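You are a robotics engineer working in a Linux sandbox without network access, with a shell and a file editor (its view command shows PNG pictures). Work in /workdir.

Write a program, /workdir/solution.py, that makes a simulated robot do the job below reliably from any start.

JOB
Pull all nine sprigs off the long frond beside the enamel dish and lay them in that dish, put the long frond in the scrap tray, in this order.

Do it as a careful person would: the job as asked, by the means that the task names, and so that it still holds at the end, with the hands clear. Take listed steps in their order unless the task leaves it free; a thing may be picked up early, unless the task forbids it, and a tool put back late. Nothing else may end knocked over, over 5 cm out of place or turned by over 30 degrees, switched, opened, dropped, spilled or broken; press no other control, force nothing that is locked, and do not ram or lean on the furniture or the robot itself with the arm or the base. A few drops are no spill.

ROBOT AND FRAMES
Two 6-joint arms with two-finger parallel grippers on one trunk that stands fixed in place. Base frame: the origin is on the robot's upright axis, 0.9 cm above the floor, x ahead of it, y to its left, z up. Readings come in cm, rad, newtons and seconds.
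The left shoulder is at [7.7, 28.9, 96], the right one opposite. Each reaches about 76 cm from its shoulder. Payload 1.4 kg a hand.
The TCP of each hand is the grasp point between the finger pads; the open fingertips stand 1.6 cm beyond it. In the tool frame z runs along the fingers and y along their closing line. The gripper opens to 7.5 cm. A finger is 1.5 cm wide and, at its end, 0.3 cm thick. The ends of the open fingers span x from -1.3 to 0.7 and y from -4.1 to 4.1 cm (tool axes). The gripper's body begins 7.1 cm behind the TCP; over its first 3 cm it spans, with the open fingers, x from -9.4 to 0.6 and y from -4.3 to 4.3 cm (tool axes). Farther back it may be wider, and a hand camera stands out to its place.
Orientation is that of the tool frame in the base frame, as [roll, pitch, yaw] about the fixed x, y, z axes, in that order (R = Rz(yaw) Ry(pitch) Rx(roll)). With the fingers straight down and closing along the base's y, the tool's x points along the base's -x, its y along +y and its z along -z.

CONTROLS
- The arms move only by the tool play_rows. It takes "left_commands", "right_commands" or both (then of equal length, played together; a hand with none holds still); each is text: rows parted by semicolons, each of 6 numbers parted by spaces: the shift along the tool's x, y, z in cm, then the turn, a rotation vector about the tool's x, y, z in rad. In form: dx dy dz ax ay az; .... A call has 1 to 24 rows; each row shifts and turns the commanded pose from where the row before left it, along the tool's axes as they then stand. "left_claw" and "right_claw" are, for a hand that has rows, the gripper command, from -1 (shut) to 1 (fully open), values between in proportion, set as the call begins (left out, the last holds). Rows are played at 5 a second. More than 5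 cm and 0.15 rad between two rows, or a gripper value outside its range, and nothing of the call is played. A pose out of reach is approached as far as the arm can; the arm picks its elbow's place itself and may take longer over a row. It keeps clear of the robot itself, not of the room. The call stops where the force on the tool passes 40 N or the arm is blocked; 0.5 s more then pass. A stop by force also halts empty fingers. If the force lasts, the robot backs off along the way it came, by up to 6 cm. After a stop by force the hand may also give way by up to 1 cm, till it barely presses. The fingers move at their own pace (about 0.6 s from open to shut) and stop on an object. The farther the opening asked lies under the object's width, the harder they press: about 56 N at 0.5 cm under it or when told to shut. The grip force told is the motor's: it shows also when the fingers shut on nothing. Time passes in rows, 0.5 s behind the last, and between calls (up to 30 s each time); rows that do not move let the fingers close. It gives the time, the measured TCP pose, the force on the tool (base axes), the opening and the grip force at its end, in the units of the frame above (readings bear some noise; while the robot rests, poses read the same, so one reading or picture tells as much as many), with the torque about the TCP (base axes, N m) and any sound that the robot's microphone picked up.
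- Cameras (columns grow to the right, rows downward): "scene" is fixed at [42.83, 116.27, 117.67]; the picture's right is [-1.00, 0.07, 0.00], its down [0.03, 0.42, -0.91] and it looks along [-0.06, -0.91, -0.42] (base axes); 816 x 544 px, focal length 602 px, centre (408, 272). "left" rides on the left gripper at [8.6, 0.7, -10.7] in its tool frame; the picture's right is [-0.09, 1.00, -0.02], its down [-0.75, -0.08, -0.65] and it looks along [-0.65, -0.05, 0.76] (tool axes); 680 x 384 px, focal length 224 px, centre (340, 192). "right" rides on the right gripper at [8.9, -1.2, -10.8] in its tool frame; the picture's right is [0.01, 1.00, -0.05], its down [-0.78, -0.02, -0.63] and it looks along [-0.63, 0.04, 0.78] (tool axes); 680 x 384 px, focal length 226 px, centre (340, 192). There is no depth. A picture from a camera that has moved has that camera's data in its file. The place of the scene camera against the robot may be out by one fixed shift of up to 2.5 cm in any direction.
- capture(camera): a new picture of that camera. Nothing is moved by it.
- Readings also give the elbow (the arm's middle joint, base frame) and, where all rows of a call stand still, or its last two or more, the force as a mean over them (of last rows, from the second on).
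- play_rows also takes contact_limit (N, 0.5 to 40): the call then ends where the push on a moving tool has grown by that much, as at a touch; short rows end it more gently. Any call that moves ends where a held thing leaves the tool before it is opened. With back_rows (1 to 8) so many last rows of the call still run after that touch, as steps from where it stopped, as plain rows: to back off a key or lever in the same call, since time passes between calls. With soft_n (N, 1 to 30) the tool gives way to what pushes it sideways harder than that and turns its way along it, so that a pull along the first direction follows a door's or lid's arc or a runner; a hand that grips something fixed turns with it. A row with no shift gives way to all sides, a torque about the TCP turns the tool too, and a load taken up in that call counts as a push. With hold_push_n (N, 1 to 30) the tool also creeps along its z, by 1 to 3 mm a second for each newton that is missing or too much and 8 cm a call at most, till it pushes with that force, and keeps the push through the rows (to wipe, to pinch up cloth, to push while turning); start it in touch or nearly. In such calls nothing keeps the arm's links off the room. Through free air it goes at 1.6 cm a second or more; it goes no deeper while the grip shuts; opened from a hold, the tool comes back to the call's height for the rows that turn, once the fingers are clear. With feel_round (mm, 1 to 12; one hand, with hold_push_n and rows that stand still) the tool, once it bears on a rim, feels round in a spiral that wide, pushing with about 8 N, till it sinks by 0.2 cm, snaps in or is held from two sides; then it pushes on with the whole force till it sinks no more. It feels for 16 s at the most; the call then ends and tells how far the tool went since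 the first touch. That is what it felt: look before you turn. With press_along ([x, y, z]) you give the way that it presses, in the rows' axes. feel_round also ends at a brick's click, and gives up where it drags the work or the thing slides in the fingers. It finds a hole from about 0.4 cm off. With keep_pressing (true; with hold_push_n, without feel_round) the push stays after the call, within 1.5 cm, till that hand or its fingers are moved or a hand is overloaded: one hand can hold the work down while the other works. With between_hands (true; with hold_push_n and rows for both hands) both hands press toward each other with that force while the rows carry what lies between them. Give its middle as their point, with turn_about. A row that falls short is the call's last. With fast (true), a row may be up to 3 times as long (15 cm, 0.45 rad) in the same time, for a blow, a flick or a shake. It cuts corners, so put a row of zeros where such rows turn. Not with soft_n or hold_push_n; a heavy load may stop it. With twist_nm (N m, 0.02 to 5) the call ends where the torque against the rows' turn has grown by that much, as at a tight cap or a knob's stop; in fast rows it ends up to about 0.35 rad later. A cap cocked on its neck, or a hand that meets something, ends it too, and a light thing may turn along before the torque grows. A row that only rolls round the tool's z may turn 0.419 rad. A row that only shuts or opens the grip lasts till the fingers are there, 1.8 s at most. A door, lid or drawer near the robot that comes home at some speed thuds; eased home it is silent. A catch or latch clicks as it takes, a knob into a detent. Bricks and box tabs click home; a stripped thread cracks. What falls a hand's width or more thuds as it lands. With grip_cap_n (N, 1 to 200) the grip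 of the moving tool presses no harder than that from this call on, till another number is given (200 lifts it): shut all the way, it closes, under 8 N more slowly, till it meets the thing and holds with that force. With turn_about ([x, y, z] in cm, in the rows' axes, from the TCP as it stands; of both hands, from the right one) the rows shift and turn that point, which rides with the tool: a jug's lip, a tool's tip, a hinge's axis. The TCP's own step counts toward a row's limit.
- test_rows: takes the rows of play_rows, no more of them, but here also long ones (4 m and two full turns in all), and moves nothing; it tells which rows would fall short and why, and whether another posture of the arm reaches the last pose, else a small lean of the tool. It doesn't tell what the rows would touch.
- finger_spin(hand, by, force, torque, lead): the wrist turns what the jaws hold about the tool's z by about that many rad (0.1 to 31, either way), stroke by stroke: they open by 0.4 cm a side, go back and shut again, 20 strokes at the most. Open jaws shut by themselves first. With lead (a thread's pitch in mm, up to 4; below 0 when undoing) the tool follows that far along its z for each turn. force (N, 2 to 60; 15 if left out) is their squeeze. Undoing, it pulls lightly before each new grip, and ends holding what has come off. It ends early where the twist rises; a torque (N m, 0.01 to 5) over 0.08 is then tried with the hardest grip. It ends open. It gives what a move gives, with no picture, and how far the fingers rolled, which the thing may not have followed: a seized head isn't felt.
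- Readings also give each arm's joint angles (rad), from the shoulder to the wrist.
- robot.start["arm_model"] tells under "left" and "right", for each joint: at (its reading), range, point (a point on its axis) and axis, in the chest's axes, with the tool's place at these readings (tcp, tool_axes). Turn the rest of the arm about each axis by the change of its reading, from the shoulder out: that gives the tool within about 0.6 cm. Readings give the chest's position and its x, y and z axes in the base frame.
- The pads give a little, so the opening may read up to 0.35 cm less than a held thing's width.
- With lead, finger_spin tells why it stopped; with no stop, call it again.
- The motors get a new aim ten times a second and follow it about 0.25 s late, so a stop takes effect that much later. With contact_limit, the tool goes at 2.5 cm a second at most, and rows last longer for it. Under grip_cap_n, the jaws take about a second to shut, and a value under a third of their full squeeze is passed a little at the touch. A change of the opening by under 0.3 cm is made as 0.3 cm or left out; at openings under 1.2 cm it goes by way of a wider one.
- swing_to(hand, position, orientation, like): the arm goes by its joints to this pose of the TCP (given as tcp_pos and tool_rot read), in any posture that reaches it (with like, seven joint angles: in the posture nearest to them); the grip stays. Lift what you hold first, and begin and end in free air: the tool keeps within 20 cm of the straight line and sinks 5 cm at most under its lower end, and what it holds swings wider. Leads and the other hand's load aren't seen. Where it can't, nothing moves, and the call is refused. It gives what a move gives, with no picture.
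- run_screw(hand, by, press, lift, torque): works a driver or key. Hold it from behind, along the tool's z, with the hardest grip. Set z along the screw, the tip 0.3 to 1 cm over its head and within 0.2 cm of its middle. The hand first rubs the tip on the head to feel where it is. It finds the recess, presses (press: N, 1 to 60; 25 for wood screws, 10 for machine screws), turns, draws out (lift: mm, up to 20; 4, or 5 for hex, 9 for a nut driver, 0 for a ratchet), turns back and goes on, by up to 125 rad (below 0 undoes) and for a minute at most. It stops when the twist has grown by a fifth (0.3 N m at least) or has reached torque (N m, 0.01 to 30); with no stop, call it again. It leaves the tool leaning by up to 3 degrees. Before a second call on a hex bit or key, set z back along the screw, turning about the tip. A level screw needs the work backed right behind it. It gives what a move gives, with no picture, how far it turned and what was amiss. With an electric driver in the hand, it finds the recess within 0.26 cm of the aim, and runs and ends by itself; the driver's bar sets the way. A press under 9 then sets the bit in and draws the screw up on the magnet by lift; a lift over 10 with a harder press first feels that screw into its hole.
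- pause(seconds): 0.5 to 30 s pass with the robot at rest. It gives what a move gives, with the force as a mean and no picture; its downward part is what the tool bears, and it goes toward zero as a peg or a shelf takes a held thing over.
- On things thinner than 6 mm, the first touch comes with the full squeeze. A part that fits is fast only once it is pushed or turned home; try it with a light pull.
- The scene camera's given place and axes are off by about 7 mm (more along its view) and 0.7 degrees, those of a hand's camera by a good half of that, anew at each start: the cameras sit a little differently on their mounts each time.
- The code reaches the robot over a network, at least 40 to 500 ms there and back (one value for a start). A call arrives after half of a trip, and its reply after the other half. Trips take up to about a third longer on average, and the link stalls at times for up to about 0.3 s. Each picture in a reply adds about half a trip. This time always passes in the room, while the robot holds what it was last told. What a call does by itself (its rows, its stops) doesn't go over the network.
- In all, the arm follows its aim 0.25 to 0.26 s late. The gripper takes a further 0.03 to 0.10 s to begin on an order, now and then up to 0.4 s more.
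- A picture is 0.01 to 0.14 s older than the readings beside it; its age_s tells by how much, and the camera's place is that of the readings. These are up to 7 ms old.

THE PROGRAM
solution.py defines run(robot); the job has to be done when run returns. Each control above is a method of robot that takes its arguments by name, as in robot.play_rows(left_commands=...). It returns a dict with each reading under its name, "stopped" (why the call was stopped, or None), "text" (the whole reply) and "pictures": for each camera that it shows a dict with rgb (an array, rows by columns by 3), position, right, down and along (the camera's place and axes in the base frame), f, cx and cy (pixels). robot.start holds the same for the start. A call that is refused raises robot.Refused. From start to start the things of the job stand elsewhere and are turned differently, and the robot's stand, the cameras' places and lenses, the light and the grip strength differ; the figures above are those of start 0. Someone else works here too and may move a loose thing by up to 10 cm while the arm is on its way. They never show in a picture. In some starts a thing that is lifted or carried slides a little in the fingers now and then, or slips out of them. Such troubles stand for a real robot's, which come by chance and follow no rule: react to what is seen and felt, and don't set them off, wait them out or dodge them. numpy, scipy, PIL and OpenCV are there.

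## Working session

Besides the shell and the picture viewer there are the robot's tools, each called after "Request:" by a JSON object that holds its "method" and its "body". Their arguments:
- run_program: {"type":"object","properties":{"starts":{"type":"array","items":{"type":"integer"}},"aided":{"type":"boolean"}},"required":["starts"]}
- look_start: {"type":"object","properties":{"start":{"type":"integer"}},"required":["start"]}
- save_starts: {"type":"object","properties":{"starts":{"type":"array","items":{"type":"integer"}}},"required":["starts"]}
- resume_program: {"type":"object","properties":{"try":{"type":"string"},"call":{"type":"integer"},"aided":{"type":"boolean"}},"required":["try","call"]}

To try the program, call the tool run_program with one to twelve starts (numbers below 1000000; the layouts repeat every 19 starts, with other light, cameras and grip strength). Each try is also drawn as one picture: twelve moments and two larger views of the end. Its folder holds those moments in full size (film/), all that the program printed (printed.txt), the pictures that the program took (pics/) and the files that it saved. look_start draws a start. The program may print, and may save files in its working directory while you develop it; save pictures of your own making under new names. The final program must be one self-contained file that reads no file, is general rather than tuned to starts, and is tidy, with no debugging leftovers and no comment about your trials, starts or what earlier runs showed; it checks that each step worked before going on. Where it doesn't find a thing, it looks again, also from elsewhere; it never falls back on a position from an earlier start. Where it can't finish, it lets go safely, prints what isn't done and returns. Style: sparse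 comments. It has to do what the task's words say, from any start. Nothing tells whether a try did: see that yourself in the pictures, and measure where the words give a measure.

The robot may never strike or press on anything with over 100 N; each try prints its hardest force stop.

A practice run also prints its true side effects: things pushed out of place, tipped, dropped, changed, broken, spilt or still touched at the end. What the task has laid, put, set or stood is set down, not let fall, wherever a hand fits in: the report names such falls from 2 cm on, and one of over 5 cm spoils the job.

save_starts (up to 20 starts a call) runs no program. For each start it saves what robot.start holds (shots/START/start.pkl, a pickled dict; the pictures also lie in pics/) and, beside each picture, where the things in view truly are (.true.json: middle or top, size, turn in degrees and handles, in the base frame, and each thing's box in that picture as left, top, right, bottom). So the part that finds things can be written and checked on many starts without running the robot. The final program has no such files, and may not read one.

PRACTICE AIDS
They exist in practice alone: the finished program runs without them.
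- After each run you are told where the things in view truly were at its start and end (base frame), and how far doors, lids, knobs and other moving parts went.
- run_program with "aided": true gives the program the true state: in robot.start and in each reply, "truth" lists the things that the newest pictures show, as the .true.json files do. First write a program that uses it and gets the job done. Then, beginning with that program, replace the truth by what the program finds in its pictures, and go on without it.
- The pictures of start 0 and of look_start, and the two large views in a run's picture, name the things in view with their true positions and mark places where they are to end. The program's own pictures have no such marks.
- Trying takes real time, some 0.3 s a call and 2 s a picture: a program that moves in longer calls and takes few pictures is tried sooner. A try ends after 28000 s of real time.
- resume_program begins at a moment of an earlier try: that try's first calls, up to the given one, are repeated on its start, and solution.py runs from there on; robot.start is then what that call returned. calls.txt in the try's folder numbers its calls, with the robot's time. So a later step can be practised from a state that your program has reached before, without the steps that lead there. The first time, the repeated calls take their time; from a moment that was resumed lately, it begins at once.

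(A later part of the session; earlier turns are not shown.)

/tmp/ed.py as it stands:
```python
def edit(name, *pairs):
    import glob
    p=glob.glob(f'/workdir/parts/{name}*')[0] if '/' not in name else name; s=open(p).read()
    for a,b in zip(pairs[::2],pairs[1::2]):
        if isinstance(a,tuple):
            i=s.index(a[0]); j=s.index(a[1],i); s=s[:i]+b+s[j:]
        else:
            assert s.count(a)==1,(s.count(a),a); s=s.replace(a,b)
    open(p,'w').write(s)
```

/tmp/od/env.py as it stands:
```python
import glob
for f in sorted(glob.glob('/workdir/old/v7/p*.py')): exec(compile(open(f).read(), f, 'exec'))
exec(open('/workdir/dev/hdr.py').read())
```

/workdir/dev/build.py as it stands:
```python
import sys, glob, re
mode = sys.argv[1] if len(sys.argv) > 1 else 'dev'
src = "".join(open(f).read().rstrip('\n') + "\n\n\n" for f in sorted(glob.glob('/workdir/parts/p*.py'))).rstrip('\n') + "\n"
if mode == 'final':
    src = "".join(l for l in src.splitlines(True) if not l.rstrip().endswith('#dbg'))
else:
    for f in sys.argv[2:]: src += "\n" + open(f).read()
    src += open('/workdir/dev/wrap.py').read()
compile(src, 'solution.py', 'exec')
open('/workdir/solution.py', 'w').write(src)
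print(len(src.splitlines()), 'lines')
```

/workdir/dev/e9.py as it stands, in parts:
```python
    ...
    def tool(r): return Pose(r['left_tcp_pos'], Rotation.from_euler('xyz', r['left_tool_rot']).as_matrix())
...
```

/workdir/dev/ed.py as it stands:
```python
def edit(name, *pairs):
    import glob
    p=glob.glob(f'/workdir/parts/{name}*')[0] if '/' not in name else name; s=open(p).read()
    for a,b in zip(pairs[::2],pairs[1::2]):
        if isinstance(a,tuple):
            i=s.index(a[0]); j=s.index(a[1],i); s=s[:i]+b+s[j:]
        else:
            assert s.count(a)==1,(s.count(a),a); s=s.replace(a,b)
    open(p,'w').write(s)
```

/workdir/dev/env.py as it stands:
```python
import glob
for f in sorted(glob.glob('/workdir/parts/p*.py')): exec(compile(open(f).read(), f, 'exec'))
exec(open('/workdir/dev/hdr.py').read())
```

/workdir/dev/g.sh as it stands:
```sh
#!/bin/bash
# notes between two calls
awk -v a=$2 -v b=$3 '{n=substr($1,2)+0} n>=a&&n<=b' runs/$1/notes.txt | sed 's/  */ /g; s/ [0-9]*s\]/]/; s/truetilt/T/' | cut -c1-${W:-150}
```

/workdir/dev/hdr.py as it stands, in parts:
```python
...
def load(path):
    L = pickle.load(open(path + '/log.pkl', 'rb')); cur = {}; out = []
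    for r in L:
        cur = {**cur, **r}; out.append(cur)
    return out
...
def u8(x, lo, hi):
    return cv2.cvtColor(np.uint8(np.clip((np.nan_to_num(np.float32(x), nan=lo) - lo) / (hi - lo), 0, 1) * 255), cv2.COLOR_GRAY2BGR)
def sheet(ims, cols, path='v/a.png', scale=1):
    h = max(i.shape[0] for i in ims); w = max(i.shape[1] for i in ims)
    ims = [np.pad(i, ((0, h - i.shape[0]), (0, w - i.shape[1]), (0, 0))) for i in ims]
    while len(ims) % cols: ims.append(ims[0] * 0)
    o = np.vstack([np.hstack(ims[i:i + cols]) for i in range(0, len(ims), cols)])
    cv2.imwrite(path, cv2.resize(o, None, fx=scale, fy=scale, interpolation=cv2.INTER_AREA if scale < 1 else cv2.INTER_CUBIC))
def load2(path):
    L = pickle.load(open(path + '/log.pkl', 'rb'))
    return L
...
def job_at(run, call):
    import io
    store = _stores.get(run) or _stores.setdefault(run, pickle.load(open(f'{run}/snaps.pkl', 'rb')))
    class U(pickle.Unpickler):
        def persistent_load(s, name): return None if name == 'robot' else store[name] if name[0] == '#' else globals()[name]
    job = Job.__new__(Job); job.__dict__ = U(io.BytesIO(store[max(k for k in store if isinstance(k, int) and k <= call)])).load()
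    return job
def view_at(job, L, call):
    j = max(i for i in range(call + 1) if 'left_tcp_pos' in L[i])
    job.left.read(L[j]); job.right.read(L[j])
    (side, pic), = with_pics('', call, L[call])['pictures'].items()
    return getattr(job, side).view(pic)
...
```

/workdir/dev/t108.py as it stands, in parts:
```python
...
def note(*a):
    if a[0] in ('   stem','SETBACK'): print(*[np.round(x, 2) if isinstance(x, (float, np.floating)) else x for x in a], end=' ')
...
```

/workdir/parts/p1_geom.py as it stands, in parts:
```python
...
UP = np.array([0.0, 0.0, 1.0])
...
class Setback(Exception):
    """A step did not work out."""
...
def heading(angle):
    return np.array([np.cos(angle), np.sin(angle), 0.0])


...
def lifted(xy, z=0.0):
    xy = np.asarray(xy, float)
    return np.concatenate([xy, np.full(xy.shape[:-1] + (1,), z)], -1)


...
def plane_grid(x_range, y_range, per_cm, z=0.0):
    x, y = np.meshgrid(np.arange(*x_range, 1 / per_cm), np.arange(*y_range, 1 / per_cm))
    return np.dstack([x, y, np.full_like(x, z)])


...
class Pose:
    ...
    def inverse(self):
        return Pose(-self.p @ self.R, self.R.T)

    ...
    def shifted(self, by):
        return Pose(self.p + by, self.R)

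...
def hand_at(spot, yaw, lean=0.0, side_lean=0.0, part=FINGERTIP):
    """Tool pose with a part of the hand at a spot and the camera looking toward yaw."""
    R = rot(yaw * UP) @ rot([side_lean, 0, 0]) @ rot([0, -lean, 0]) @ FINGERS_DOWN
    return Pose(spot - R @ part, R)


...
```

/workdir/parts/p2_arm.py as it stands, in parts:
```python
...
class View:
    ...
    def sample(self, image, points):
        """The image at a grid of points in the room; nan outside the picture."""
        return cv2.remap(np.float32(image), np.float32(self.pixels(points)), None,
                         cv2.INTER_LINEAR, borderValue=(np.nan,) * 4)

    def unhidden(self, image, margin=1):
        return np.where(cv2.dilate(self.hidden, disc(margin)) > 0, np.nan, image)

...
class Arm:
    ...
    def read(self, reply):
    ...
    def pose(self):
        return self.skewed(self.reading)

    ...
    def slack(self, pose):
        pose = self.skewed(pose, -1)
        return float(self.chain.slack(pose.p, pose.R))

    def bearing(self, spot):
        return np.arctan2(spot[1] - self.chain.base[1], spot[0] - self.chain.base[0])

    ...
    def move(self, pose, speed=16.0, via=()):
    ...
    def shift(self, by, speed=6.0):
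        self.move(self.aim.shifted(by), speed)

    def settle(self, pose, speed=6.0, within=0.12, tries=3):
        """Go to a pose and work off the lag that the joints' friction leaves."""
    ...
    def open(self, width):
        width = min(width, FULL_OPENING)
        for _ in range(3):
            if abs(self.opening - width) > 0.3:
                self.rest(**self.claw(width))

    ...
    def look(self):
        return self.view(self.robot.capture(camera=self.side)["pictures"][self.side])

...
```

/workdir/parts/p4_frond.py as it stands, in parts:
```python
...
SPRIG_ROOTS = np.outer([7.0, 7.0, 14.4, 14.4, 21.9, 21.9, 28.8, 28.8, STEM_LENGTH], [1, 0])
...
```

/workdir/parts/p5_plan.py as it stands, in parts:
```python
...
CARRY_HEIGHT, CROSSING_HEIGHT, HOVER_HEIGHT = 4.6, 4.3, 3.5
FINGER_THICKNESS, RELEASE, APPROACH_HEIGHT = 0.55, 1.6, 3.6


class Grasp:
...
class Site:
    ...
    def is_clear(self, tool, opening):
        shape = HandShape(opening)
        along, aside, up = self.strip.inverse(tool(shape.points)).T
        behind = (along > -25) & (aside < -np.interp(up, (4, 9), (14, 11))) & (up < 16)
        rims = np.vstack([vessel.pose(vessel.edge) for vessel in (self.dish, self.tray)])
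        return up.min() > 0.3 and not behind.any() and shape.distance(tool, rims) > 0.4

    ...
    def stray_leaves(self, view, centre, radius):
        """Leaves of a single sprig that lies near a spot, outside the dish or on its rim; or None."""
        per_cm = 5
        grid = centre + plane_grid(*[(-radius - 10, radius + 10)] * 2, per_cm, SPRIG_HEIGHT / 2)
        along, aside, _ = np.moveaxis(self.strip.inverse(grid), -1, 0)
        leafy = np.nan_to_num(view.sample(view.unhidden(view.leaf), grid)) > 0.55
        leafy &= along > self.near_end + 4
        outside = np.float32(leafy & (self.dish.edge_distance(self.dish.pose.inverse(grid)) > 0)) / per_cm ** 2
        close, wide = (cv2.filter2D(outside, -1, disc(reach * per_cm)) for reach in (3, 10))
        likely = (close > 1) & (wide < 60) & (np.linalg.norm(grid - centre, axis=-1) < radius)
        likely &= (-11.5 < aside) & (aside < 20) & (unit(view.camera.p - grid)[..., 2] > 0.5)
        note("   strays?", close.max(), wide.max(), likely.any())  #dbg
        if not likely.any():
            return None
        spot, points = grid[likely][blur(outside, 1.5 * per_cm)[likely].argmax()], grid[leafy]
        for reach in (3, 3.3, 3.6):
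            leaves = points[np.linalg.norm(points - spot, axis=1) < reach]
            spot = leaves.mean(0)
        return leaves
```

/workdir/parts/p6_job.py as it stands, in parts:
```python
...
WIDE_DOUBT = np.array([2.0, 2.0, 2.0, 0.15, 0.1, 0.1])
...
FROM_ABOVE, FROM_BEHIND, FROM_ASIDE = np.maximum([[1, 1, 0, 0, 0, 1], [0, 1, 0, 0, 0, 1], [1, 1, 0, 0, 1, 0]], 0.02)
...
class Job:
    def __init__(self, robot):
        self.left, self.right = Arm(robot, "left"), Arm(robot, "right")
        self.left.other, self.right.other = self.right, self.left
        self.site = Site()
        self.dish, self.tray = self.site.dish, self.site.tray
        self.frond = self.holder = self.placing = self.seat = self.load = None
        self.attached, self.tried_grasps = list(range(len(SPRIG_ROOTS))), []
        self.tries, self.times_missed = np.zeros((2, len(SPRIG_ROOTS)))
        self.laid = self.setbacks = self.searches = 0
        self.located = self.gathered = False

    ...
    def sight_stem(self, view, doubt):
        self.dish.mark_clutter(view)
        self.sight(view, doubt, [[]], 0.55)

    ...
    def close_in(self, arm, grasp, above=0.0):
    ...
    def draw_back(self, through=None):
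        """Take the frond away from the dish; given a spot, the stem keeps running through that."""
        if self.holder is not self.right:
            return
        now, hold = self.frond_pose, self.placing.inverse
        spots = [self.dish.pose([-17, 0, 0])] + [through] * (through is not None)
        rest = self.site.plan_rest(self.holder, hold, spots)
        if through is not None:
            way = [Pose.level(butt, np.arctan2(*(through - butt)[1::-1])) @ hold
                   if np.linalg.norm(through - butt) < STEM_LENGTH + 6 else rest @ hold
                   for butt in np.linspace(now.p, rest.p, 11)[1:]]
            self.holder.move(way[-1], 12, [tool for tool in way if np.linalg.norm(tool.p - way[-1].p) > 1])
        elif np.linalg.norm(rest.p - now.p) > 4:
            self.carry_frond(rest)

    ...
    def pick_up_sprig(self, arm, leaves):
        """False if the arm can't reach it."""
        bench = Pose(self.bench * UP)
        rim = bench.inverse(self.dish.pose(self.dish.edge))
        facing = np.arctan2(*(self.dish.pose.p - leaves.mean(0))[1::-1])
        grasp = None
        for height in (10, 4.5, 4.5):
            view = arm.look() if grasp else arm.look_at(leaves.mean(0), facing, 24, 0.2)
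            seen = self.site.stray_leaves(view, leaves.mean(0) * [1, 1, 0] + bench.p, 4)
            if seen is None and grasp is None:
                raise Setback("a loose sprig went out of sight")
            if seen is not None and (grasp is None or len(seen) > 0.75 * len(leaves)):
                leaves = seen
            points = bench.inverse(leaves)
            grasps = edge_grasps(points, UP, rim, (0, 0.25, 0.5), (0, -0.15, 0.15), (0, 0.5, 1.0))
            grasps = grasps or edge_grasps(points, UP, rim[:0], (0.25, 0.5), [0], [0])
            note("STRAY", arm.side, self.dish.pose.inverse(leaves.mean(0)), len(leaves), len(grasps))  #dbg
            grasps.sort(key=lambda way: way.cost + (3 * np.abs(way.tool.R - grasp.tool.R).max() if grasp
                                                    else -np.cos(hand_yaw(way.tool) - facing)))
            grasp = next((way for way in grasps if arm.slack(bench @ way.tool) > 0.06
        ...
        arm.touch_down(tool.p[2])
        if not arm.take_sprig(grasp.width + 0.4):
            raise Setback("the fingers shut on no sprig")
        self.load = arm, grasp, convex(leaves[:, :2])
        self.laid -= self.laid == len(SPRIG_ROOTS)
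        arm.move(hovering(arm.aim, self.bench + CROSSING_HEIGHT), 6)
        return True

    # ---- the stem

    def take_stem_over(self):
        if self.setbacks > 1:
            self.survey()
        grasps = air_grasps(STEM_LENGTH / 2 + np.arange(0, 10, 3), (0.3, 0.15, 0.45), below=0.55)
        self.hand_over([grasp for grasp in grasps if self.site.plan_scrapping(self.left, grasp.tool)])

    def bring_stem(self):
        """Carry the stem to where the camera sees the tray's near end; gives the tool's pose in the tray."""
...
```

Request:
{"method": "resume_program", "body": {"try": "080_start178", "call": 408, "aided": true}}

```text
start 178: the program crashed; ended at 517 s after 0 calls; force stops 0; side effects: long sprig broken; long frond is still touched; long sprig is still touched; picture: runs/083_start178/film.png
truly, at the start (base frame, cm): enamel dish middle [45.2, 17.3, 77.1], turned 102.0 degrees; leafy sprig middle [51.1, -30.2, 76.5], turned 99.0 degrees; leafy sprig middle [42.4, -32.0, 76.5], turned 99.0 degrees; leafy sprig middle [49.4, -22.8, 76.5], turned 99.0 degrees; leafy sprig middle [41.3, -24.4, 76.5], turned 99.0 degrees; leafy sprig middle [47.9, -15.2, 76.5], turned 99.0 degrees; leafy sprig middle [40.8, -16.1, 76.5], turned 99.0 degrees; leafy sprig middle [46.7, -8.7, 76.5], turned 99.0 degrees; leafy sprig middle [40.2, -9.1, 76.5], turned 99.0 degrees; leafy sprig middle [42.2, -3.7, 76.5], turned 99.0 degrees; long frond middle [45.6, -23.6, 75.9], turned 99.0 degrees; scrap tray top [40.7, 60.4, 76.0], turned 90.0 degrees
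truly, at the end (base frame, cm): enamel dish middle [45.2, 17.3, 77.1], turned 102.0 degrees; leafy sprig middle [51.9, 0.6, 81.4], turned 94.0 degrees; leafy sprig middle [43.0, -0.5, 81.5], turned 94.0 degrees; leafy sprig middle [42.6, 7.2, 81.5], turned 94.0 degrees; leafy sprig middle [47.8, 21.9, 76.9], turned -79.0 degrees; leafy sprig middle [40.8, 20.4, 76.9], turned 117.0 degrees; leafy sprig middle [43.7, 27.0, 76.9], turned 161.0 degrees; leafy sprig middle [48.1, 28.0, 76.9], turned 16.0 degrees; leafy sprig middle [38.0, 25.8, 76.9], turned 130.0 degrees; long frond middle [46.9, 7.6, 80.8], turned 94.0 degrees; large steel basin middle [82.0, -6.3, 83.0], turned 145.0 degrees; steel bowl middle [74.1, 32.3, 82.2], turned 117.0 degrees
Traceback (most recent call last):
  File "solution.py", line 2, in run
    raise RuntimeError("probe")
RuntimeError: probe
```

```bash
cd /workdir && python3 dev/build.py final
```

```text
1890 lines
```

```bash
cd /workdir && W=130 bash dev/g.sh 080_start180 640 665; tail -8 dev/hdr.py; cat dev/wrap.py | head -80; ls dev/*resume* dev/r*.py 2>/dev/null
```

```text
[641] PULL 0 -74 5.0 4.53 2.7 1 1
[642] SETBACK no sprig came away in the fingers
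[643] == gather
[647] stem [ 1.31 1.36 -0. -0. 0. 0.02] [ 0.2 32.6] [33.0]
[647] sight 0.99 x [0. 0. 0.] [0. 0. 0.] tilt [-0.1 0.2]
[647] strays? 1.84 6.96 False
[647] strays? 2.0 3.88 True
[649] strays? 1.68 5.68 False
[649] SETBACK a loose sprig went out of sight
[649] == gather
[651] stem [ 0. 0.08 -0. -0. -0. -0. ] [ 0. 32.6] []
[651] sight 0.96 x [0. 0. 0.] [0. 0. 0.] tilt [-0.1 0.2]
[651] strays? 1.8 5.36 False
[651] strays? 1.8 3.36 True
[653] strays? 1.04 3.28 False
[653] SETBACK a loose sprig went out of sight
[653] == gather
[655] stem [-0.17 -0. 0. 0. -0. 0. ] [ 0. 32.6] [33.0]
[655] sight 0.97 x [0. 0. 0.] [0. 0. 0.] tilt [-0.1 0.2]
[655] strays? 1.76 5.76 False
[655] strays? 1.64 3.44 True
[657] strays? 1.6 5.28 False
[657] SETBACK a loose sprig went out of sight
[657] == gather
[659] stem [ 0.35 0. -0. -0. 0. -0. ] [ 0.4 32.8] [33.0]
[659] sight 0.97 x [0. 0. 0.] [0. 0. 0.] tilt [-0.1 0.2]
[659] strays? 1.64 4.88 False
[659] strays? 1.68 3.24 True
[661] strays? 1.6 4.56 False
[661] SETBACK a loose sprig went out of sight
[661] == gather
[663] stem [-1.39 -0. 0. 0. -0. 0. ] [ 0. 31.4] [33.0]
[663] sight 0.94 x [0. 0. 0.] [0. 0. 0.] tilt [-0.1 0.2]
[663] strays? 1.8 5.92 False
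[663] strays? 1.92 3.48 True
[665] strays? 1.44 4.68 False
[665] SETBACK a loose sprig went out of sight
[665] FAILED a loose sprig went out of sight
    j = max(i for i in range(call + 1) if 'left_tcp_pos' in L[i])
    job.left.read(L[j]); job.right.read(L[j])
    (side, pic), = with_pics('', call, L[call])['pictures'].items()
    return getattr(job, side).view(pic)
def truth_at(L, call, name):
    for r in L[call::-1]:
        for t in r.get('truth') or []:
            if t['name'] == name: return t

# ---- dev wrapper
import pickle, time, traceback
np.set_printoptions(linewidth=200, suppress=True, precision=2)
LOG = []; NOTES = []; TRUTH = {}; STATE = {}
SNAPS = {}
def freeze(job):
    import io
    f = io.BytesIO()
    class P(pickle.Pickler):
        def persistent_id(s, o):
            if o is job.left.robot: return 'robot'
            if isinstance(o, type) and globals().get(o.__name__) is o: return o.__name__
            if isinstance(o, np.ndarray) and o.nbytes > 20000:
                key = f'#{hash(o.tobytes())}'; SNAPS.setdefault(key, o.copy()); return key
    P(f).dump(job.__dict__); return f.getvalue()
def thaw(job, robot, run, call):
    import io
    store = pickle.load(open(f'/workdir/runs/{run}/snaps.pkl', 'rb'))
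    class U(pickle.Unpickler):
        def persistent_load(s, name): return robot if name == 'robot' else store[name] if name[0] == '#' else globals()[name]
    old = U(io.BytesIO(store[max(k for k in store if isinstance(k, int) and k <= call)])).load()
    for k, v in old.items():
        if k in ('left', 'right'): v.__dict__ = {**job.__dict__[k].__dict__, **v.__dict__}
        job.__dict__[k] = v
if 'RESUME' in globals():
    _init = Job.__init__
    def init(self, robot):
        _init(self, type('R', (), {'start': pickle.load(open('/workdir/shots/0/start.pkl', 'rb'))})); thaw(self, robot, *RESUME)
    Job.__init__ = init
def note(*a):
    if a[0] == '==': SNAPS[len(LOG) - 1 + globals().get('RESUME', (0, 0))[1]] = freeze(STATE['job'])
    t = next((r['t'] for r in LOG[::-1] if 't' in r), 0)
    NOTES.append(f"[{len(LOG) - 1} {t:.0f}s] " + " ".join(str(np.round(x, 2) if isinstance(x, (float, np.floating)) else x) for x in a))
    if STATE.get('echo'): print(NOTES[-1])
def keep(r):
    for p in (r.get('pictures') or {}).values(): p['index'] = len(LOG)
    for t in r.get('truth') or []:
        if 'top' in t and 'centre' not in t: t = {**t, 'centre': list(np.array(t['top']) + [0, 0, 1.35]), 'tilt': 0}
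        TRUTH[t['name'] if t['name'] != 'leafy sprig' else tuple(t['size'][:2])] = t
    LOG.append({k: ({c: {a: (b if a != 'rgb' or STATE.get('offline') else cv2.imencode('.png', np.asarray(b), [cv2.IMWRITE_PNG_COMPRESSION, 1])[1]) for a, b in p.items()} for c, p in v.items()} if k == 'pictures' else v) for k, v in r.items()})
def truth_error(pose, at=(0, 0, 0), name='long frond'):
    if name not in TRUTH: return ''
    f = TRUTH[name]; a = np.radians(f['yaw'])
    mid = {'long frond': [16.5, 0, .3], 'enamel dish': [0, 0, 1.5], 'scrap tray': [0, 0, 1.75]}[name]
    return f"ERR {pose(mid) - f['centre']} yaw {np.degrees(wrap(2 * (pose.yaw - a)) / 2):.1f} truetilt {f['tilt']}"
class Logged:
    def __init__(s, robot):
        s.robot = robot; s.start = robot.start; s.Refused = robot.Refused; keep(robot.start)
    def __getattr__(s, name):
        def call(**kw):
            r = getattr(s.robot, name)(**kw); keep({**r, 'call': (name, kw)})
            for line in r['text'].splitlines():
                if line.startswith('heard'): note('     HEARD', name, line)
            for side in ('left', 'right'):
                if r.get(side + '_gripper_width', 0) > 1.0 and r.get(side + '_gripper_force', 0) > 6: note('     FORCE', side, r[side + '_gripper_width'], r[side + '_gripper_force'])
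            return r
        return call
SIGHTS = []
def flat(p): return (p.p, p.R)
if 'Frond' in globals():
    _track = Frond.track
    def track(self, view, pose, sprigs, about, spread):
        out = _track(self, view, pose, sprigs, about, spread); views = [view]
        STATE['model'] = (self.leaves, self.hulls, self.debug)
        SIGHTS.append(dict(call=len(LOG) - 1, views=[(v.picture['index'], flat(v.camera), flat(v.tool), v.opening, np.packbits(v.clutter)) for v in views],
                           pose=flat(pose), sprigs=list(sprigs), about=about, spread=spread, out=flat(out[0]), likeness=out[1]))
        return out
    Frond.track = track
_run = run
def run(robot):
    t0 = time.process_time()
    try: _run(Logged(robot))
    except BaseException: note(traceback.format_exc()); print(traceback.format_exc()[-600:])
    finally:
        note('cpu', time.process_time() - t0)
        if True:
            pickle.dump(SNAPS, open('snaps.pkl', 'wb')); pickle.dump(LOG, open('log.pkl', 'wb')); pickle.dump((STATE.get('model'), SIGHTS), open('sights.pkl', 'wb')); open('notes.txt', 'w').write("\n".join(NOTES) + "\n")
dev/reach.py
dev/rect.py
```

```bash
cd /workdir && cat > dev/t111.py <<'E'
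exec(open('/workdir/dev/env.py').read())
run='runs/080_start180'; L=load2(run); ims=[]
for call in (647,649,651,653):
    job=job_at(run,call); v=view_at(job,L,call)
    print(call,'cam',job.dish.pose.inverse(v.camera.p))
    grid=job.dish.pose(plane_grid((-34,-12),(-9,9),14,0.9))
    ims.append(np.uint8(np.nan_to_num(v.sample(v.rgb[...,::-1],grid))))
    ims.append(u8(v.sample(v.unhidden(v.leaf),grid),0,1))
    l=job.site.stray_leaves(v,job.dish.pose([-24,0,0]),10)
    print(l is not None and (job.dish.pose.inverse(l.mean(0)),len(l)/25,cv2.minAreaRect(np.float32(l[:,:2]))[1]))
sheet(ims,4)
E
python3 dev/t111.py; grep -A3 -i "truly, at the end" runs/080_start180/*.txt | head -3 | cut -c1-900
```

```text
647 cam [-14.55  15.62  31.85]
   strays? 1.84 3.8 True
(array([-23.87,  -7.56,   0.9 ]), 1.48, (1.608152151107788, 4.9029035568237305))
649 cam [-25.05  -1.91  24.18]
   strays? 1.6 3.64 False
False
651 cam [-14.5   15.62  32.11]
   strays? 1.88 3.08 True
(array([-23.86,  -7.55,   0.9 ]), 1.64, (1.6081526279449463, 5.099020481109619))
653 cam [-25.03  -1.76  24.13]
   strays? 1.28 2.48 False
False
```

View /workdir/v/a.png

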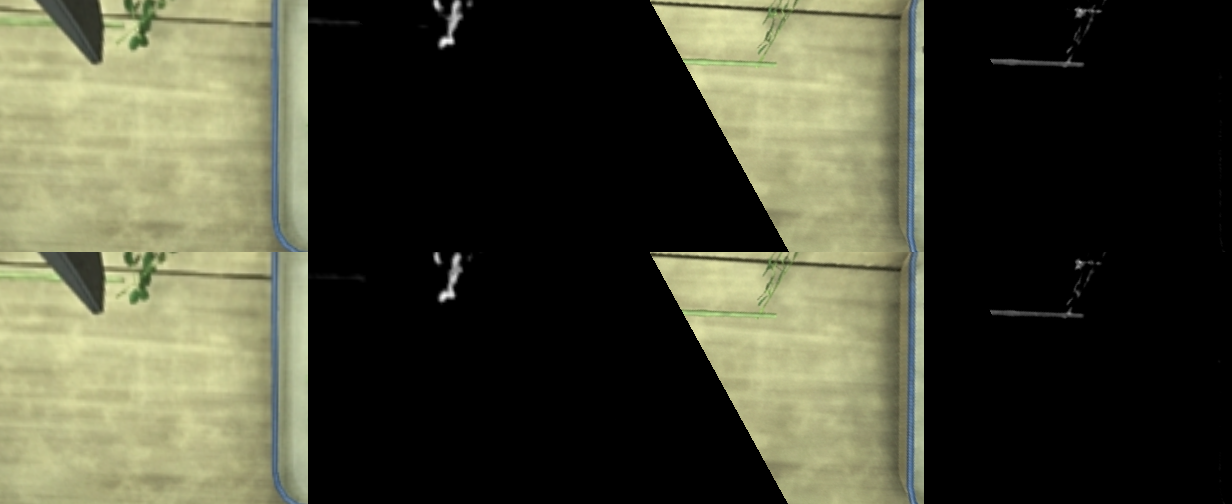

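View /workdir/start0/pics/000_scene.png

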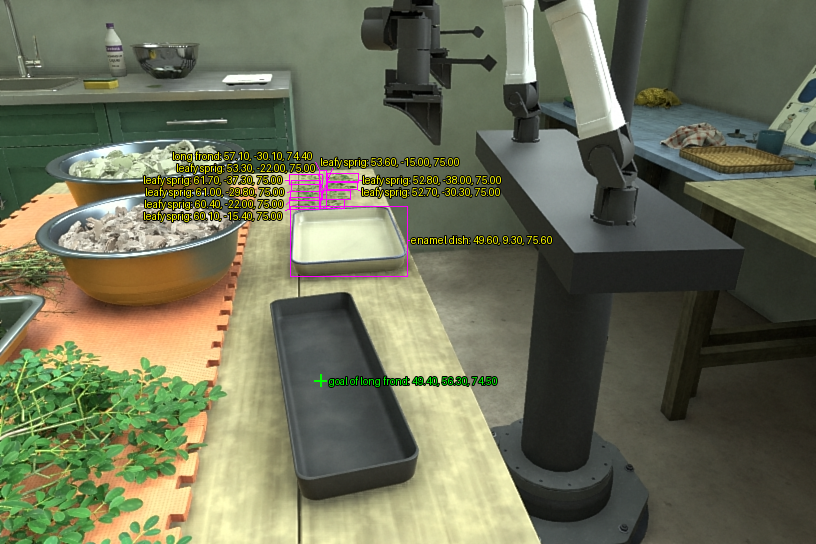

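```bash
cd /workdir && grep -n "^def \|^class \|^[A-Z_, ]* = " parts/p1_geom.py | cut -c1-130; sed -n '/^def hand_at/,/^def hand_path/p' parts/p1_geom.py
```

```text
16:UP = np.array([0.0, 0.0, 1.0])
17:FINGERS_DOWN = np.diag([-1.0, 1.0, -1.0])
18:FULL_OPENING = 7.5
20:FINGERTIP, FINGER_POINT = np.array([0.0, 0.0, 1.6]), np.array([0.7, 0.0, 1.6])
21:PAD, CAMERA, MOTOR = np.array([-0.4, 0.0, -0.2]), np.array([8.8, 0.0, -10.8]), np.array([-10.0, 0.0, -16.0])
24:class Setback(Exception):
30:def unit(v):
35:def dot(a, b):
39:def wrap(angle):
43:def heading(angle):
47:def rot(vector):
51:def rotvec(matrix):
55:def lifted(xy, z=0.0):
60:def convex(xy):
64:def plane_grid(x_range, y_range, per_cm, z=0.0):
69:def blur(image, sigma):
73:def disc(radius):
77:def softened(residuals, scale):
81:class Pose:
111:def hand_at(spot, yaw, lean=0.0, side_lean=0.0, part=FINGERTIP):
113:    R = rot(yaw * UP) @ rot([side_lean, 0, 0]) @ rot([0, -lean, 0]) @ FINGERS_DOWN
117:def squared(tool):
123:def finger_points(tool, opening):
127:def hovering(tool, z):
131:def hand_yaw(tool):
135:def hand_path(start, goal, step, turn):
146:class HandShape:
149:    BEHIND_FINGERS = slice(2, None)
170:class Chain:
173:    LEAST_ELBOW = 0.70
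def hand_at(spot, yaw, lean=0.0, side_lean=0.0, part=FINGERTIP):
    """Tool pose with a part of the hand at a spot and the camera looking toward yaw."""
    R = rot(yaw * UP) @ rot([side_lean, 0, 0]) @ rot([0, -lean, 0]) @ FINGERS_DOWN
    return Pose(spot - R @ part, R)


def squared(tool):
    """The tool rolled about its pads so that both fingers are at one height."""
    across = tool.R[:, 1]
    return tool.turned(np.cross(across, unit(across * [1, 1, 0])), tool(PAD))


def finger_points(tool, opening):
    return tool(FINGER_POINT + np.outer([-0.5, 0.5], [0, opening, 0]))


def hovering(tool, z):
    return tool.shifted((z - tool(FINGER_POINT)[2]) * UP)


def hand_yaw(tool):
    return np.arctan2(-tool.R[1, 0] - tool.R[0, 1], tool.R[1, 1] - tool.R[0, 0])


def hand_path(start, goal, step, turn):
```

```bash
cd /workdir && grep -H "STRAY" runs/0[5-8]*/notes.txt | sed 's/  */ /g; s/runs.//; s/.notes.txt//' | awk 'NR%3==1' | head -20
python3 - <<'E'
exec(open('/workdir/dev/ed.py').read())
edit('p6','self.attached, self.tried_grasps = list(range(len(SPRIG_ROOTS))), []','self.attached, self.tried_grasps, self.strays = list(range(len(SPRIG_ROOTS))), [], []',
'"""Take the frond away from the dish; given a spot, the stem keeps running through that."""','"""Take the frond away from the dish and stray sprigs; given a spot, the stem keeps running through that."""',
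'spots = [self.dish.pose([-17, 0, 0])] + [through]','spots = [self.dish.pose([-17, 0, 0]), *self.strays] + [through]',
'''        """False if the arm can't reach it."""
''','''        """False if the arm can't reach it."""
        if np.linalg.norm(leaves.mean(0) - self.dish.pose.p) < 32:
            self.strays.append(leaves.mean(0))
            self.draw_back()
''',
'''            if seen is None and grasp is None:
                raise Setback("a loose sprig went out of sight")
''','''            if grasp is None and (seen is None or len(seen) < 4 * STRAY_POINTS_PER_CM ** 2):
                if self.lay_flat(arm, leaves):
                    return True
                if seen is None:
                    return False
''',
'''    # ---- the stem
''','''    def lay_flat(self, arm, leaves):
        """Stroke across a sprig that stands on its edge, away from the dish if possible; false without room for it."""
        middle = lifted(leaves.mean(0)[:2], self.bench + 2.8)
        across = np.linalg.svd(leaves - leaves.mean(0), full_matrices=False)[2][1]
        across *= np.sign(across @ (middle - self.dish.pose.p))
        for way, facing, lean in itertools.product((across, -across), (-across, across), (0, 0.3)):
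            stroke = [hand_at(middle + step * way, np.arctan2(facing[1], facing[0]), lean) for step in (-5, 0, 4)]
            if all(arm.slack(tool) > 0.06 and self.site.is_clear(tool, 2.5) for tool in stroke):
                note("STROKE", self.dish.pose.inverse(middle), way, facing, lean)  #dbg
                arm.open(2.5)
                arm.move(stroke[0].shifted(5 * UP))
                arm.settle(stroke[0], within=0.3, tries=2)
                arm.shift(stroke[-1].p - stroke[0].p, 4)
                arm.shift(8 * UP, 8)
                return True
        return False

    # ---- the stem
''')
edit('p5','FINGER_THICKNESS, RELEASE, APPROACH_HEIGHT = 0.55, 1.6, 3.6\n','FINGER_THICKNESS, RELEASE, APPROACH_HEIGHT = 0.55, 1.6, 3.6\nSTRAY_POINTS_PER_CM = 5\n','        per_cm = 5\n','        per_cm = STRAY_POINTS_PER_CM\n')
E
echo "RESUME=('080_start180',643)" > /tmp/res.py; python3 dev/build.py dev /tmp/res.py; awk 'length>120' parts/p*.py | grep -v '#dbg'
```

```text
060_start141:[568 789s] STRAY left [-22.16 0.81 0.9 ] 321 1836
066_start149:[625 846s] STRAY left [-19.44 -10.08 0.9 ] 320 1803
069_start149:[619 841s] STRAY left [-19.48 -3.18 0.9 ] 294 1434
069_start149:[707 939s] STRAY left [-16.73 -1.74 0.9 ] 305 18
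069_start149:[814 1058s] STRAY left [-16.27 -4.23 0.9 ] 326 6
069_start149:[860 1131s] STRAY right [-16.15 -4.32 0.9 ] 290 36
079_start185:[751 1016s] STRAY right [-16.06 6.83 0.9 ] 373 105
080_start201:[676 788s] STRAY left [-25.97 4.85 0.9 ] 318 1809
080_start201:[691 806s] STRAY left [-26.19 4.91 0.9 ] 314 1863
2037 lines
```

Request:
{"method": "resume_program", "body": {"try": "080_start180", "call": 643, "aided": true}}

```text
start 180: the program ran to its end; ended at 1041 s after 163 calls; force stops 0; side effects: none; picture: runs/084_start180/film.png
truly, at the start (base frame, cm): enamel dish middle [41.5, 17.0, 75.7], turned 85.0 degrees; leafy sprig middle [52.2, -29.8, 75.1], turned 96.0 degrees; leafy sprig middle [43.4, -31.1, 75.1], turned 96.0 degrees; leafy sprig middle [51.0, -22.3, 75.1], turned 96.0 degrees; leafy sprig middle [42.8, -23.4, 75.1], turned 96.0 degrees; leafy sprig middle [49.9, -14.6, 75.1], turned 96.0 degrees; leafy sprig middle [42.8, -15.1, 75.1], turned 96.0 degrees; leafy sprig middle [49.1, -8.0, 75.1], turned 96.0 degrees; leafy sprig middle [42.6, -8.1, 75.1], turned 96.0 degrees; leafy sprig middle [44.9, -2.8, 75.1], turned 96.0 degrees; long frond middle [47.1, -22.9, 74.5], turned 96.0 degrees; scrap tray top [42.2, 53.1, 74.6], turned 108.0 degrees
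truly, at the end (base frame, cm): enamel dish middle [41.5, 17.0, 75.7], turned 85.0 degrees; leafy sprig middle [46.3, -3.8, 75.1], turned 69.0 degrees; leafy sprig middle [37.3, 8.8, 75.5], turned 65.0 degrees; leafy sprig middle [45.3, 12.1, 75.5], turned 84.0 degrees; leafy sprig middle [37.4, 15.0, 75.5], turned 75.0 degrees; leafy sprig middle [45.0, 18.1, 75.5], turned 86.0 degrees; leafy sprig middle [37.5, 21.5, 75.5], turned 64.0 degrees; leafy sprig middle [42.0, 23.3, 75.7], turned 46.0 degrees; leafy sprig middle [46.0, 26.5, 75.5], turned 4.0 degrees; leafy sprig middle [37.7, 27.2, 75.5], turned 136.0 degrees; long frond middle [43.3, 54.0, 74.9], turned -71.0 degrees; scrap tray top [42.0, 53.1, 74.6], turned 108.0 degrees; scrap tray middle [42.0, 53.1, 76.0], turned 108.0 degrees; moringa sprig middle [62.3, 63.0, 75.5], turned 88.0 degrees; moringa sprig middle [67.1, 60.4, 77.0], turned 88.0 degrees; moringa sprig middle [64.1, 71.3, 75.5], turned 88.0 degrees
```

```bash
cd /workdir && python3 dev/build.py final; W=130 bash dev/g.sh 084_start180 0 200 | grep -v -E "sight|line_up|stem \["
```

```text
1913 lines
[0] == gather
[4] strays? 1.68 5.12 False
[4] strays? 1.76 3.0 True
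[7] strays? 1.44 4.24 False
[7] MEET left [] cost 0.4 at [-25.5 -6. 5.23] 62.79 tips [16.5 -0.13 -0.35] 178.26 [-0.29 0.2 ] w 0.6 2.4
[36] SETBACK the left hand didn't come into line
[38] == gather
[42] strays? 1.88 4.96 False
[42] strays? 1.08 2.12 True
[44] strays? 1.56 3.84 False
[46] MEET left [] cost 0.4 at [-24. -7.5 4.93] 68.79 tips [16.5 -0.13 -0.35] 178.26 [-0.29 0.2 ] w 0.6 2.4
[77] SETBACK the left hand didn't come into line
[79] == gather
[83] strays? 1.16 2.96 False
[83] strays? 0.8 1.76 False
[83] strays? 1.0 3.68 False
[83] == take_stem_over
[83] MEET left [] cost 0.4 at [-24. -7.5 4.93] 68.79 tips [16.5 -0.13 -0.35] 178.26 [-0.29 0.2 ] w 0.6 2.4
[115] SETBACK the left hand didn't come into line
[117] == take_stem_over
[117] MEET left [] cost 0.4 at [-24. -7.5 4.93] 68.79 tips [16.5 -0.13 -0.35] 178.26 [-0.29 0.2 ] w 0.6 2.4
[137] SHORT left [ 0.7 -0.43 1.38] 0.33
[139] width 0.59
[143] == scrap_stem
[148] tray ERR [ 0.32 0.2 -0.52] yaw -1.0 T 0 stem ERR [-0.2 -0.22 -0.42] yaw -1.1 truetilt 17
[156] touched True 0.52
[156] stem ERR [-0.12 -0.45 -0.41] yaw -2.0 T 18
[159] == locate_frond
[161] spot 0.73 [43.48 53.35 75. ] -72.99
[163] located ERR [0. 0.33 0.15] yaw -1.9 T 0 in tray frame [ 17.54 -1.15 0.65 -15.45 -1.69 0.65] tray ERR [ 0.23 -0.17 -0.15] yaw
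[163] cpu 14.62
```

```bash
cd /workdir && W=150 bash dev/g.sh 084_start180 4 37; cat dev/see.py | head -30; sed -n '/    def meet/,/    def hand_over/p' parts/p6_job.py | grep -v '#dbg'
```

```text
[4] stem [ 1.31 1.36 -0. -0. 0. 0.02] [ 0.2 32.6] [33.0]
[4] sight 0.99 x [0. 0. 0.] [0. 0. 0.] ERR [-0.81 1.38 0.5 ] yaw -1.5 T 1 tilt [-0.1 0. ]
[4] strays? 1.68 5.12 False
[4] strays? 1.76 3.0 True
[7] strays? 1.44 4.24 False
[7] MEET left [] cost 0.4 at [-25.5 -6. 5.23] 62.79 tips [16.5 -0.13 -0.35] 178.26 [-0.29 0.2 ] w 0.6 2.4
[12] stem [-0.04 -0.76 0. 0. -0.03 -0. ] [ 1.6 30. ] []
[12] sight 0.79 x [0. 0. 0.] [0. 0. 0.] ERR [0.33 1.42 0.09] yaw -1.1 T 1 tilt [2. 0.]
[14] stem [-1.38 0.25 0. 0. -0. -0.01] [ 0.8 31.6] [33.0]
[14] sight 0.95 x [0. 0. 0.] [0. 0. 0.] ERR [-0.32 0.22 0.05] yaw -1.9 T 1 tilt [2. 0.1]
[19] stem [ 0. -0.62 0. 0. 0. 0. ] [ 0.6 25. ] []
[19] sight 1.0 x [0. 0. 0.] [0. 0. 0.] ERR [ 0.17 -0.05 0.05] yaw -1.7 T 1 tilt [2. 0.1]
[19] line_up 3.6 [ 0.23 -1.34 -0.11] [0.1 0.3 0.2]
[23] stem [ 0. -0.07 0. 0. 0. 0. ] [ 0. 25.2] []
[23] sight 1.0 x [0. 0. 0.] [0. 0. 0.] ERR [ 0.21 -0.07 0.05] yaw -1.6 T 1 tilt [2. 0.1]
[23] line_up 3.6 [ 0.31 -1.51 -0.56] [0.3 0.4 0.1]
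[28] stem [0. 0. 0. 0. 0. 0.] [ 0. 25.2] []
[28] sight 1.0 x [0. 0. 0.] [0. 0. 0.] ERR [ 0.21 -0.07 0.05] yaw -1.6 T 1 tilt [2. 0.1]
[28] line_up 3.6 [ 0.25 -1.28 -0.69] [-0.1 0.2 0.2]
[32] stem [ 0. 0.05 -0. -0. -0. -0. ] [ 0.2 25.2] []
[32] sight 1.0 x [0. 0. 0.] [0. 0. 0.] ERR [ 0.21 -0.07 0.05] yaw -1.8 T 1 tilt [2. 0.1]
[32] line_up 3.6 [ 0.34 -1.38 -0.18] [-0.1 0.3 -0. ]
[36] stem [ 0. -0.07 0. 0. 0. 0. ] [ 1.2 25.2] []
[36] sight 1.0 x [0. 0. 0.] [0. 0. 0.] ERR [ 0.24 -0.08 0.05] yaw -1.7 T 1 tilt [2. 0.1]
[36] line_up 3.6 [ 0.45 -1.42 -0.34] [ 0.1 0.4 -0. ]
[36] SETBACK the left hand didn't come into line
exec(open('/workdir/dev/env.py').read())
L,F,S,views=load_sights(sys.argv[1]);ims=[]
for c in sys.argv[2:]:
    if c=='m':
        grid,green,leafy=F.debug
        im=np.where(leafy[...,None],cv2.applyColorMap(np.uint8(grid[...,2]/2.4*255),cv2.COLORMAP_JET),u8(green,-.1,.6))
        for h in F.hulls: cv2.polylines(im,[np.int32((h-grid[0,0,:2])*14)],True,(255,255,255))
        ims.append(cv2.resize(im[::-1],(1360,748)));continue
    c=int(c)
    if c in S:
        for v in views(S[c]): ims.append(overlay(v,F,Pose(*S[c]['out']),S[c]['sprigs']))
    else: ims.append(cv2.resize(list(with_pics('',c,L[c])['pictures'].values())[0]['rgb'][...,::-1],(1360,768)))
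    cv2.putText(ims[-1],str(c),(10,40),0,1.2,(255,0,255),2)
sheet([i if c=='m' or 'm' in sys.argv else i[:600] for i in ims],min(2,len(ims)),scale=.58 if len(ims)>1 else .9)
    def meet(self, pose, grasp):
        """Bring the frond to a pose and the free hand over the grasp; who makes room goes first."""
        arm = self.holder.other
        nearing = ((pose @ self.placing.inverse).p - self.holder.pose.p) @ (arm.pose.p - self.holder.pose.p) > 0
        tool = pose @ grasp.tool
        over_tip = None
        if arm is self.left and grasp.width < 1:
            over_tip = arm.viewpoint(pose([STEM_LENGTH, 0, 0]), hand_yaw(tool), 23)
            beside = pose([STEM_LENGTH - 5, 6, 2])
            tool = hand_at(beside, min(pose.yaw - np.pi / 2, arm.bearing(beside) + 1.4), 0.6)
        if not nearing:
            self.carry_frond(pose)
        arm.settle(tool.shifted(7 * UP), 16, within=1.0, tries=1)
        arm.open(grasp.opening)
        if nearing:
            self.carry_frond(pose)
        if over_tip:
            self.sight_stem(arm.look(), WIDE_DOUBT * FROM_ASIDE)
            # Coming from the same side to the look and to the grasp takes up the joints' play alike.
            arm.move(over_tip, via=[over_tip.shifted(4 * pose.R[:, 0])])
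            self.sight_stem(arm.look(), WIDE_DOUBT * FROM_ABOVE)
        self.close_in(arm, grasp)

    def hand_over(self, grasps):
```

```bash
cd /workdir && cat > /tmp/t.py <<'E'
import pickle,numpy as np
L=pickle.load(open('/workdir/runs/084_start180/log.pkl','rb'))
for i in list(range(13,29))+list(range(128,139)):
    r=L[i]
    if 'left_tcp_pos' in r:
        kw=r['call'][1]; k='left_commands' if 'left_commands' in kw else 'right_commands'
        rows=np.array([x.split() for x in kw[k].split(';')],float) if k in kw else np.zeros((1,6))
        print(i,k[0],len(rows),rows.sum(0)[:3].round(2),r['left_tcp_pos'],r['left_contact_force'],r['right_tcp_pos'],[l[:150] for l in r['text'].splitlines() if not l.startswith(('left_','right_','t:','chest','truth'))][:2])
print(L[18]['left_joint angles'],L[18]['left_tool_rot'],L[18]['left_elbow'])
print({t['name']:(t.get('centre'),t.get('size')) for r in L for t in r.get('truth') or [] if 'basin' in t['name'] or 'bowl' in t['name']})
E
python3 /tmp/t.py | cut -c1-260
```

```text
13 l 15 [-2.41  9.03 -1.05] [50.51, 6.19, 92.39] [-4.0, 1.8, -0.8] [38.18, -24.86, 80.84] ["left joints allow a turn about the tool's z of: [0.524, -0.349]"]
15 l 16 [-15.85   1.04   9.15] [44.29, -9.45, 85.69] [-0.4, 0.0, 0.2] [38.18, -24.86, 80.84] ["left joints allow a turn about the tool's z of: [0.698, -0.349]"]
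16 l 1 [-0.05  0.05  0.52] [44.24, -9.56, 84.93] [0.1, 0.6, 0.4] [38.18, -24.87, 80.84] ["left joints allow a turn about the tool's z of: [0.698, -0.349]"]
17 l 1 [-0.08 -0.02 -0.29] [44.25, -9.63, 85.11] [1.4, -1.5, -0.5] [38.18, -24.86, 80.84] ["left joints allow a turn about the tool's z of: [0.698, -0.349]"]
18 l 1 [ 0.   -0.03 -0.1 ] [44.23, -9.51, 84.96] [-1.8, 1.8, 0.1] [38.18, -24.86, 80.84] ["left joints allow a turn about the tool's z of: [0.698, -0.349]"]
20 l 2 [ 0.12  0.02 -0.26] [44.18, -9.4, 85.0] [-2.0, 1.5, -0.4] [38.18, -24.86, 80.84] ["left joints allow a turn about the tool's z of: [0.698, -0.349]"]
21 l 2 [ 0.06 -0.1  -0.26] [44.06, -9.23, 85.19] [2.1, -2.7, 0.1] [38.18, -24.86, 80.84] ["left joints allow a turn about the tool's z of: [0.698, -0.349]"]
22 l 2 [-0.    0.12 -0.  ] [44.12, -9.28, 85.32] [-0.9, -0.1, 0.3] [38.18, -24.86, 80.84] ["left joints allow a turn about the tool's z of: [0.698, -0.349]"]
24 l 2 [0.06 0.04 0.12] [44.12, -9.35, 85.37] [-3.1, 3.3, -0.2] [38.18, -24.86, 80.84] ["left joints allow a turn about the tool's z of: [0.698, -0.349]"]
25 l 2 [ 0.14 -0.05  0.11] [44.18, -9.22, 85.11] [0.2, 0.6, 0.8] [38.18, -24.86, 80.84] ["left joints allow a turn about the tool's z of: [0.698, -0.349]"]
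26 l 2 [-0.07  0.   -0.1 ] [44.19, -9.2, 85.1] [-0.5, 0.1, 0.5] [38.18, -24.86, 80.84] ["left joints allow a turn about the tool's z of: [0.698, -0.349]"]
27 l 2 [-0.09  0.08 -0.06] [44.2, -9.45, 85.53] [0.8, -0.7, 0.5] [38.18, -24.86, 80.84] ["left joints allow a turn about the tool's z of: [0.698, -0.349]"]
128 l 3 [ 1.3  -0.68  3.17] [46.63, -6.85, 81.01] [0.0, 0.0, -0.4] [41.21, -22.19, 80.53] ["left joints allow a turn about the tool's z of: [0.698, -1.047]"]
129 l 1 [ 0.12 -0.18  0.45] [46.66, -6.9, 80.68] [1.3, -0.3, 0.6] [41.21, -22.19, 80.53] ["left joints allow a turn about the tool's z of: [0.698, -3.316]"]
130 l 1 [ 0.05 -0.17  0.12] [46.65, -6.93, 80.6] [1.7, -0.2, 0.8] [41.21, -22.19, 80.53] ["left joints allow a turn about the tool's z of: [0.698, -3.316]"]
131 l 1 [ 0.04 -0.12  0.03] [46.63, -6.92, 80.56] [0.2, 0.2, 1.9] [41.21, -22.19, 80.53] ["left joints allow a turn about the tool's z of: [0.698, -3.316]"]
133 l 1 [ 0.04 -0.15  0.04] [46.63, -6.92, 80.56] [0.1, 0.9, 0.7] [41.21, -22.19, 80.53] ["left joints allow a turn about the tool's z of: [0.698, -3.316]"]
134 l 1 [ 0.04 -0.17 -0.  ] [46.61, -6.89, 80.55] [2.5, -1.8, 1.5] [41.21, -22.19, 80.53] ["left joints allow a turn about the tool's z of: [0.698, -3.316]"]
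135 l 1 [ 0.02 -0.11  0.  ] [46.54, -6.89, 80.5] [0.7, -0.8, 0.9] [41.21, -22.19, 80.53] ["left joints allow a turn about the tool's z of: [0.698, -3.316]"]
137 l 1 [ 0.21 -0.11  0.66] [46.55, -6.9, 80.36] [-1.4, 1.2, 1.8] [41.21, -22.19, 80.53] ["left joints allow a turn about the tool's z of: [0.698, -3.316]"]
138 l 4 [0. 0. 0.] [46.29, -6.69, 80.21] [-0.7, 0.8, 0.9] [41.08, -22.15, 80.54] ["left joints allow a turn about the tool's z of: [0.698, -3.316]"]
[0.82, 1.077, 0.0, 0.71, 1.114, 1.386, -1.248] [2.966, 0.248, 1.028] [23.19, 11.51, 108.5]
{'large steel basin': ([79.9, -9.8, 81.6], [38.8, 38.2, 12.8]), 'steel bowl': ([71.9, 27.6, 80.8], [31.6, 31.1, 11.1])}
```

```bash
cd /workdir && grep -c "come into line" runs/07[29]_*/notes.txt runs/080_*/notes.txt | grep -v ":0"
python3 - <<'E'
exec(open('/workdir/dev/ed.py').read())
edit('p6',('        for way, facing, lean in itertools','            if all(arm.slack(tool) > 0.06 and self.site.is_clear(tool, 2.5)'),
'''        for way, lean in itertools.product((across, -across), (0, 0.2, 0.4, 0.6)):
            stroke = [hand_at(middle + step * way, arm.bearing(middle), lean) for step in (-5, 0, 3)]
''','note("STROKE", self.dish.pose.inverse(middle), way, facing, lean)','note("STROKE", self.dish.pose.inverse(middle), way, lean)',
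'''            self.sight_stem(arm.look(), WIDE_DOUBT * FROM_ABOVE)
        self.close_in(arm, grasp)
''','''            self.sight_stem(arm.look(), WIDE_DOUBT * FROM_ABOVE)
            if arm.slack((self.frond_pose @ grasp.tool).shifted(APPROACH_HEIGHT * UP)) < 0.08:
                note("   SHORT nearer")  #dbg
                self.holder.shift(-2.5 * heading(arm.bearing(tool.p)))
        self.close_in(arm, grasp)
''')
E
python3 dev/build.py dev /tmp/res.py
```

```text
2040 lines
```

Request:
{"method": "resume_program", "body": {"try": "080_start180", "call": 643, "aided": true}}

```text
start 180: the program ran to its end; ended at 988 s after 122 calls; force stops 0; side effects: none; picture: runs/085_start180/film.png
truly, at the start (base frame, cm): enamel dish middle [41.5, 17.0, 75.7], turned 85.0 degrees; leafy sprig middle [52.2, -29.8, 75.1], turned 96.0 degrees; leafy sprig middle [43.4, -31.1, 75.1], turned 96.0 degrees; leafy sprig middle [51.0, -22.3, 75.1], turned 96.0 degrees; leafy sprig middle [42.8, -23.4, 75.1], turned 96.0 degrees; leafy sprig middle [49.9, -14.6, 75.1], turned 96.0 degrees; leafy sprig middle [42.8, -15.1, 75.1], turned 96.0 degrees; leafy sprig middle [49.1, -8.0, 75.1], turned 96.0 degrees; leafy sprig middle [42.6, -8.1, 75.1], turned 96.0 degrees; leafy sprig middle [44.9, -2.8, 75.1], turned 96.0 degrees; long frond middle [47.1, -22.9, 74.5], turned 96.0 degrees; scrap tray top [42.2, 53.1, 74.6], turned 108.0 degrees
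truly, at the end (base frame, cm): enamel dish middle [41.5, 17.0, 75.7], turned 85.0 degrees; leafy sprig middle [46.3, 7.0, 76.5], turned -49.0 degrees; leafy sprig middle [37.3, 8.8, 75.5], turned 65.0 degrees; leafy sprig middle [45.3, 12.1, 75.5], turned 84.0 degrees; leafy sprig middle [37.4, 15.0, 75.5], turned 75.0 degrees; leafy sprig middle [45.0, 18.1, 75.5], turned 86.0 degrees; leafy sprig middle [37.5, 21.5, 75.5], turned 64.0 degrees; leafy sprig middle [42.0, 23.3, 75.7], turned 46.0 degrees; leafy sprig middle [46.0, 26.5, 75.5], turned 4.0 degrees; leafy sprig middle [37.7, 27.2, 75.5], turned 136.0 degrees; long frond middle [43.2, 53.3, 74.9], turned -71.0 degrees; scrap tray top [42.1, 53.1, 74.6], turned 108.0 degrees; scrap tray middle [42.1, 53.1, 76.0], turned 108.0 degrees; moringa sprig middle [62.3, 63.0, 75.5], turned 88.0 degrees; moringa sprig middle [67.1, 60.4, 77.0], turned 88.0 degrees; moringa sprig middle [64.1, 71.3, 75.5], turned 88.0 degrees
Not done: a sprig outside the dish couldn't be picked up.
```

```bash
cd /workdir && python3 dev/build.py final; W=130 bash dev/g.sh 085_start180 0 200 | grep -v -E "sight|line_up|stem \["
```

```text
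1915 lines
[0] == gather
[4] strays? 1.92 5.68 False
[4] strays? 2.16 3.52 True
[7] strays? 1.12 4.64 False
[7] STROKE [-23.9 -7.92 2.8 ] [-0.1 -1. 0. ] 0.6
[13] == gather
[15] strays? 5.72 11.44 False
[15] strays? 5.88 6.32 True
[17] strays? 9.8 15.2 True
[17] STRAY left [-25.32 -9.21 0.9 ] 250 1647
[23] strays? 10.2 15.12 True
[23] STRAY left [-25.21 -9.2 0.9 ] 258 1728
[26] strays? 8.92 13.72 True
[26] STRAY left [-25.45 -9.05 0.9 ] 225 1053
[31] SHORT left [ 0.15 -0.29 1.58] 0.1
[32] touched True 1.66
[43] SHORT stopped in row 1 (left hand): the held thing left the tool; the commanded pose is now the measured one
[49] == lay
[54] LAY [-9.81 -4.94 1.94] -16.68 -0.88
[66] release [ 0.27 -0.15 0.43] 4.43
[70] == gather
[72] strays? 26.52 130.64 True
[74] strays? 0.52 0.68 False
[74] MEET left [] cost 0.4 at [-22.5 -7.5 5.23] 68.79 tips [16.5 -0.13 -0.35] 178.26 [-0.29 0.2 ] w 0.6 2.4
[81] SHORT nearer
[91] width 0.59
[95] == gather
[103] strays? 29.16 267.48 True
[105] strays? 29.16 250.88 False
[105] == scrap_stem
[107] tray ERR [ 0.32 0.15 -0.53] yaw -1.0 T 0 stem ERR [-0.08 0.41 -0.58] yaw -1.1 truetilt 17
[115] touched True 0.55
[115] stem ERR [-0.02 0.29 -0.59] yaw -0.9 T 18
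[118] == locate_frond
[120] spot 0.7 [43.18 53.39 74.92] -74.59
[122] located ERR [-0.07 0.25 0.15] yaw -2.7 T 0 in tray frame [ 16.86 -0.94 0.66 -16.14 -1.08 0.66] tray ERR [ 0.16 -0.18 -0.17] 
[122] cpu 7.87
```

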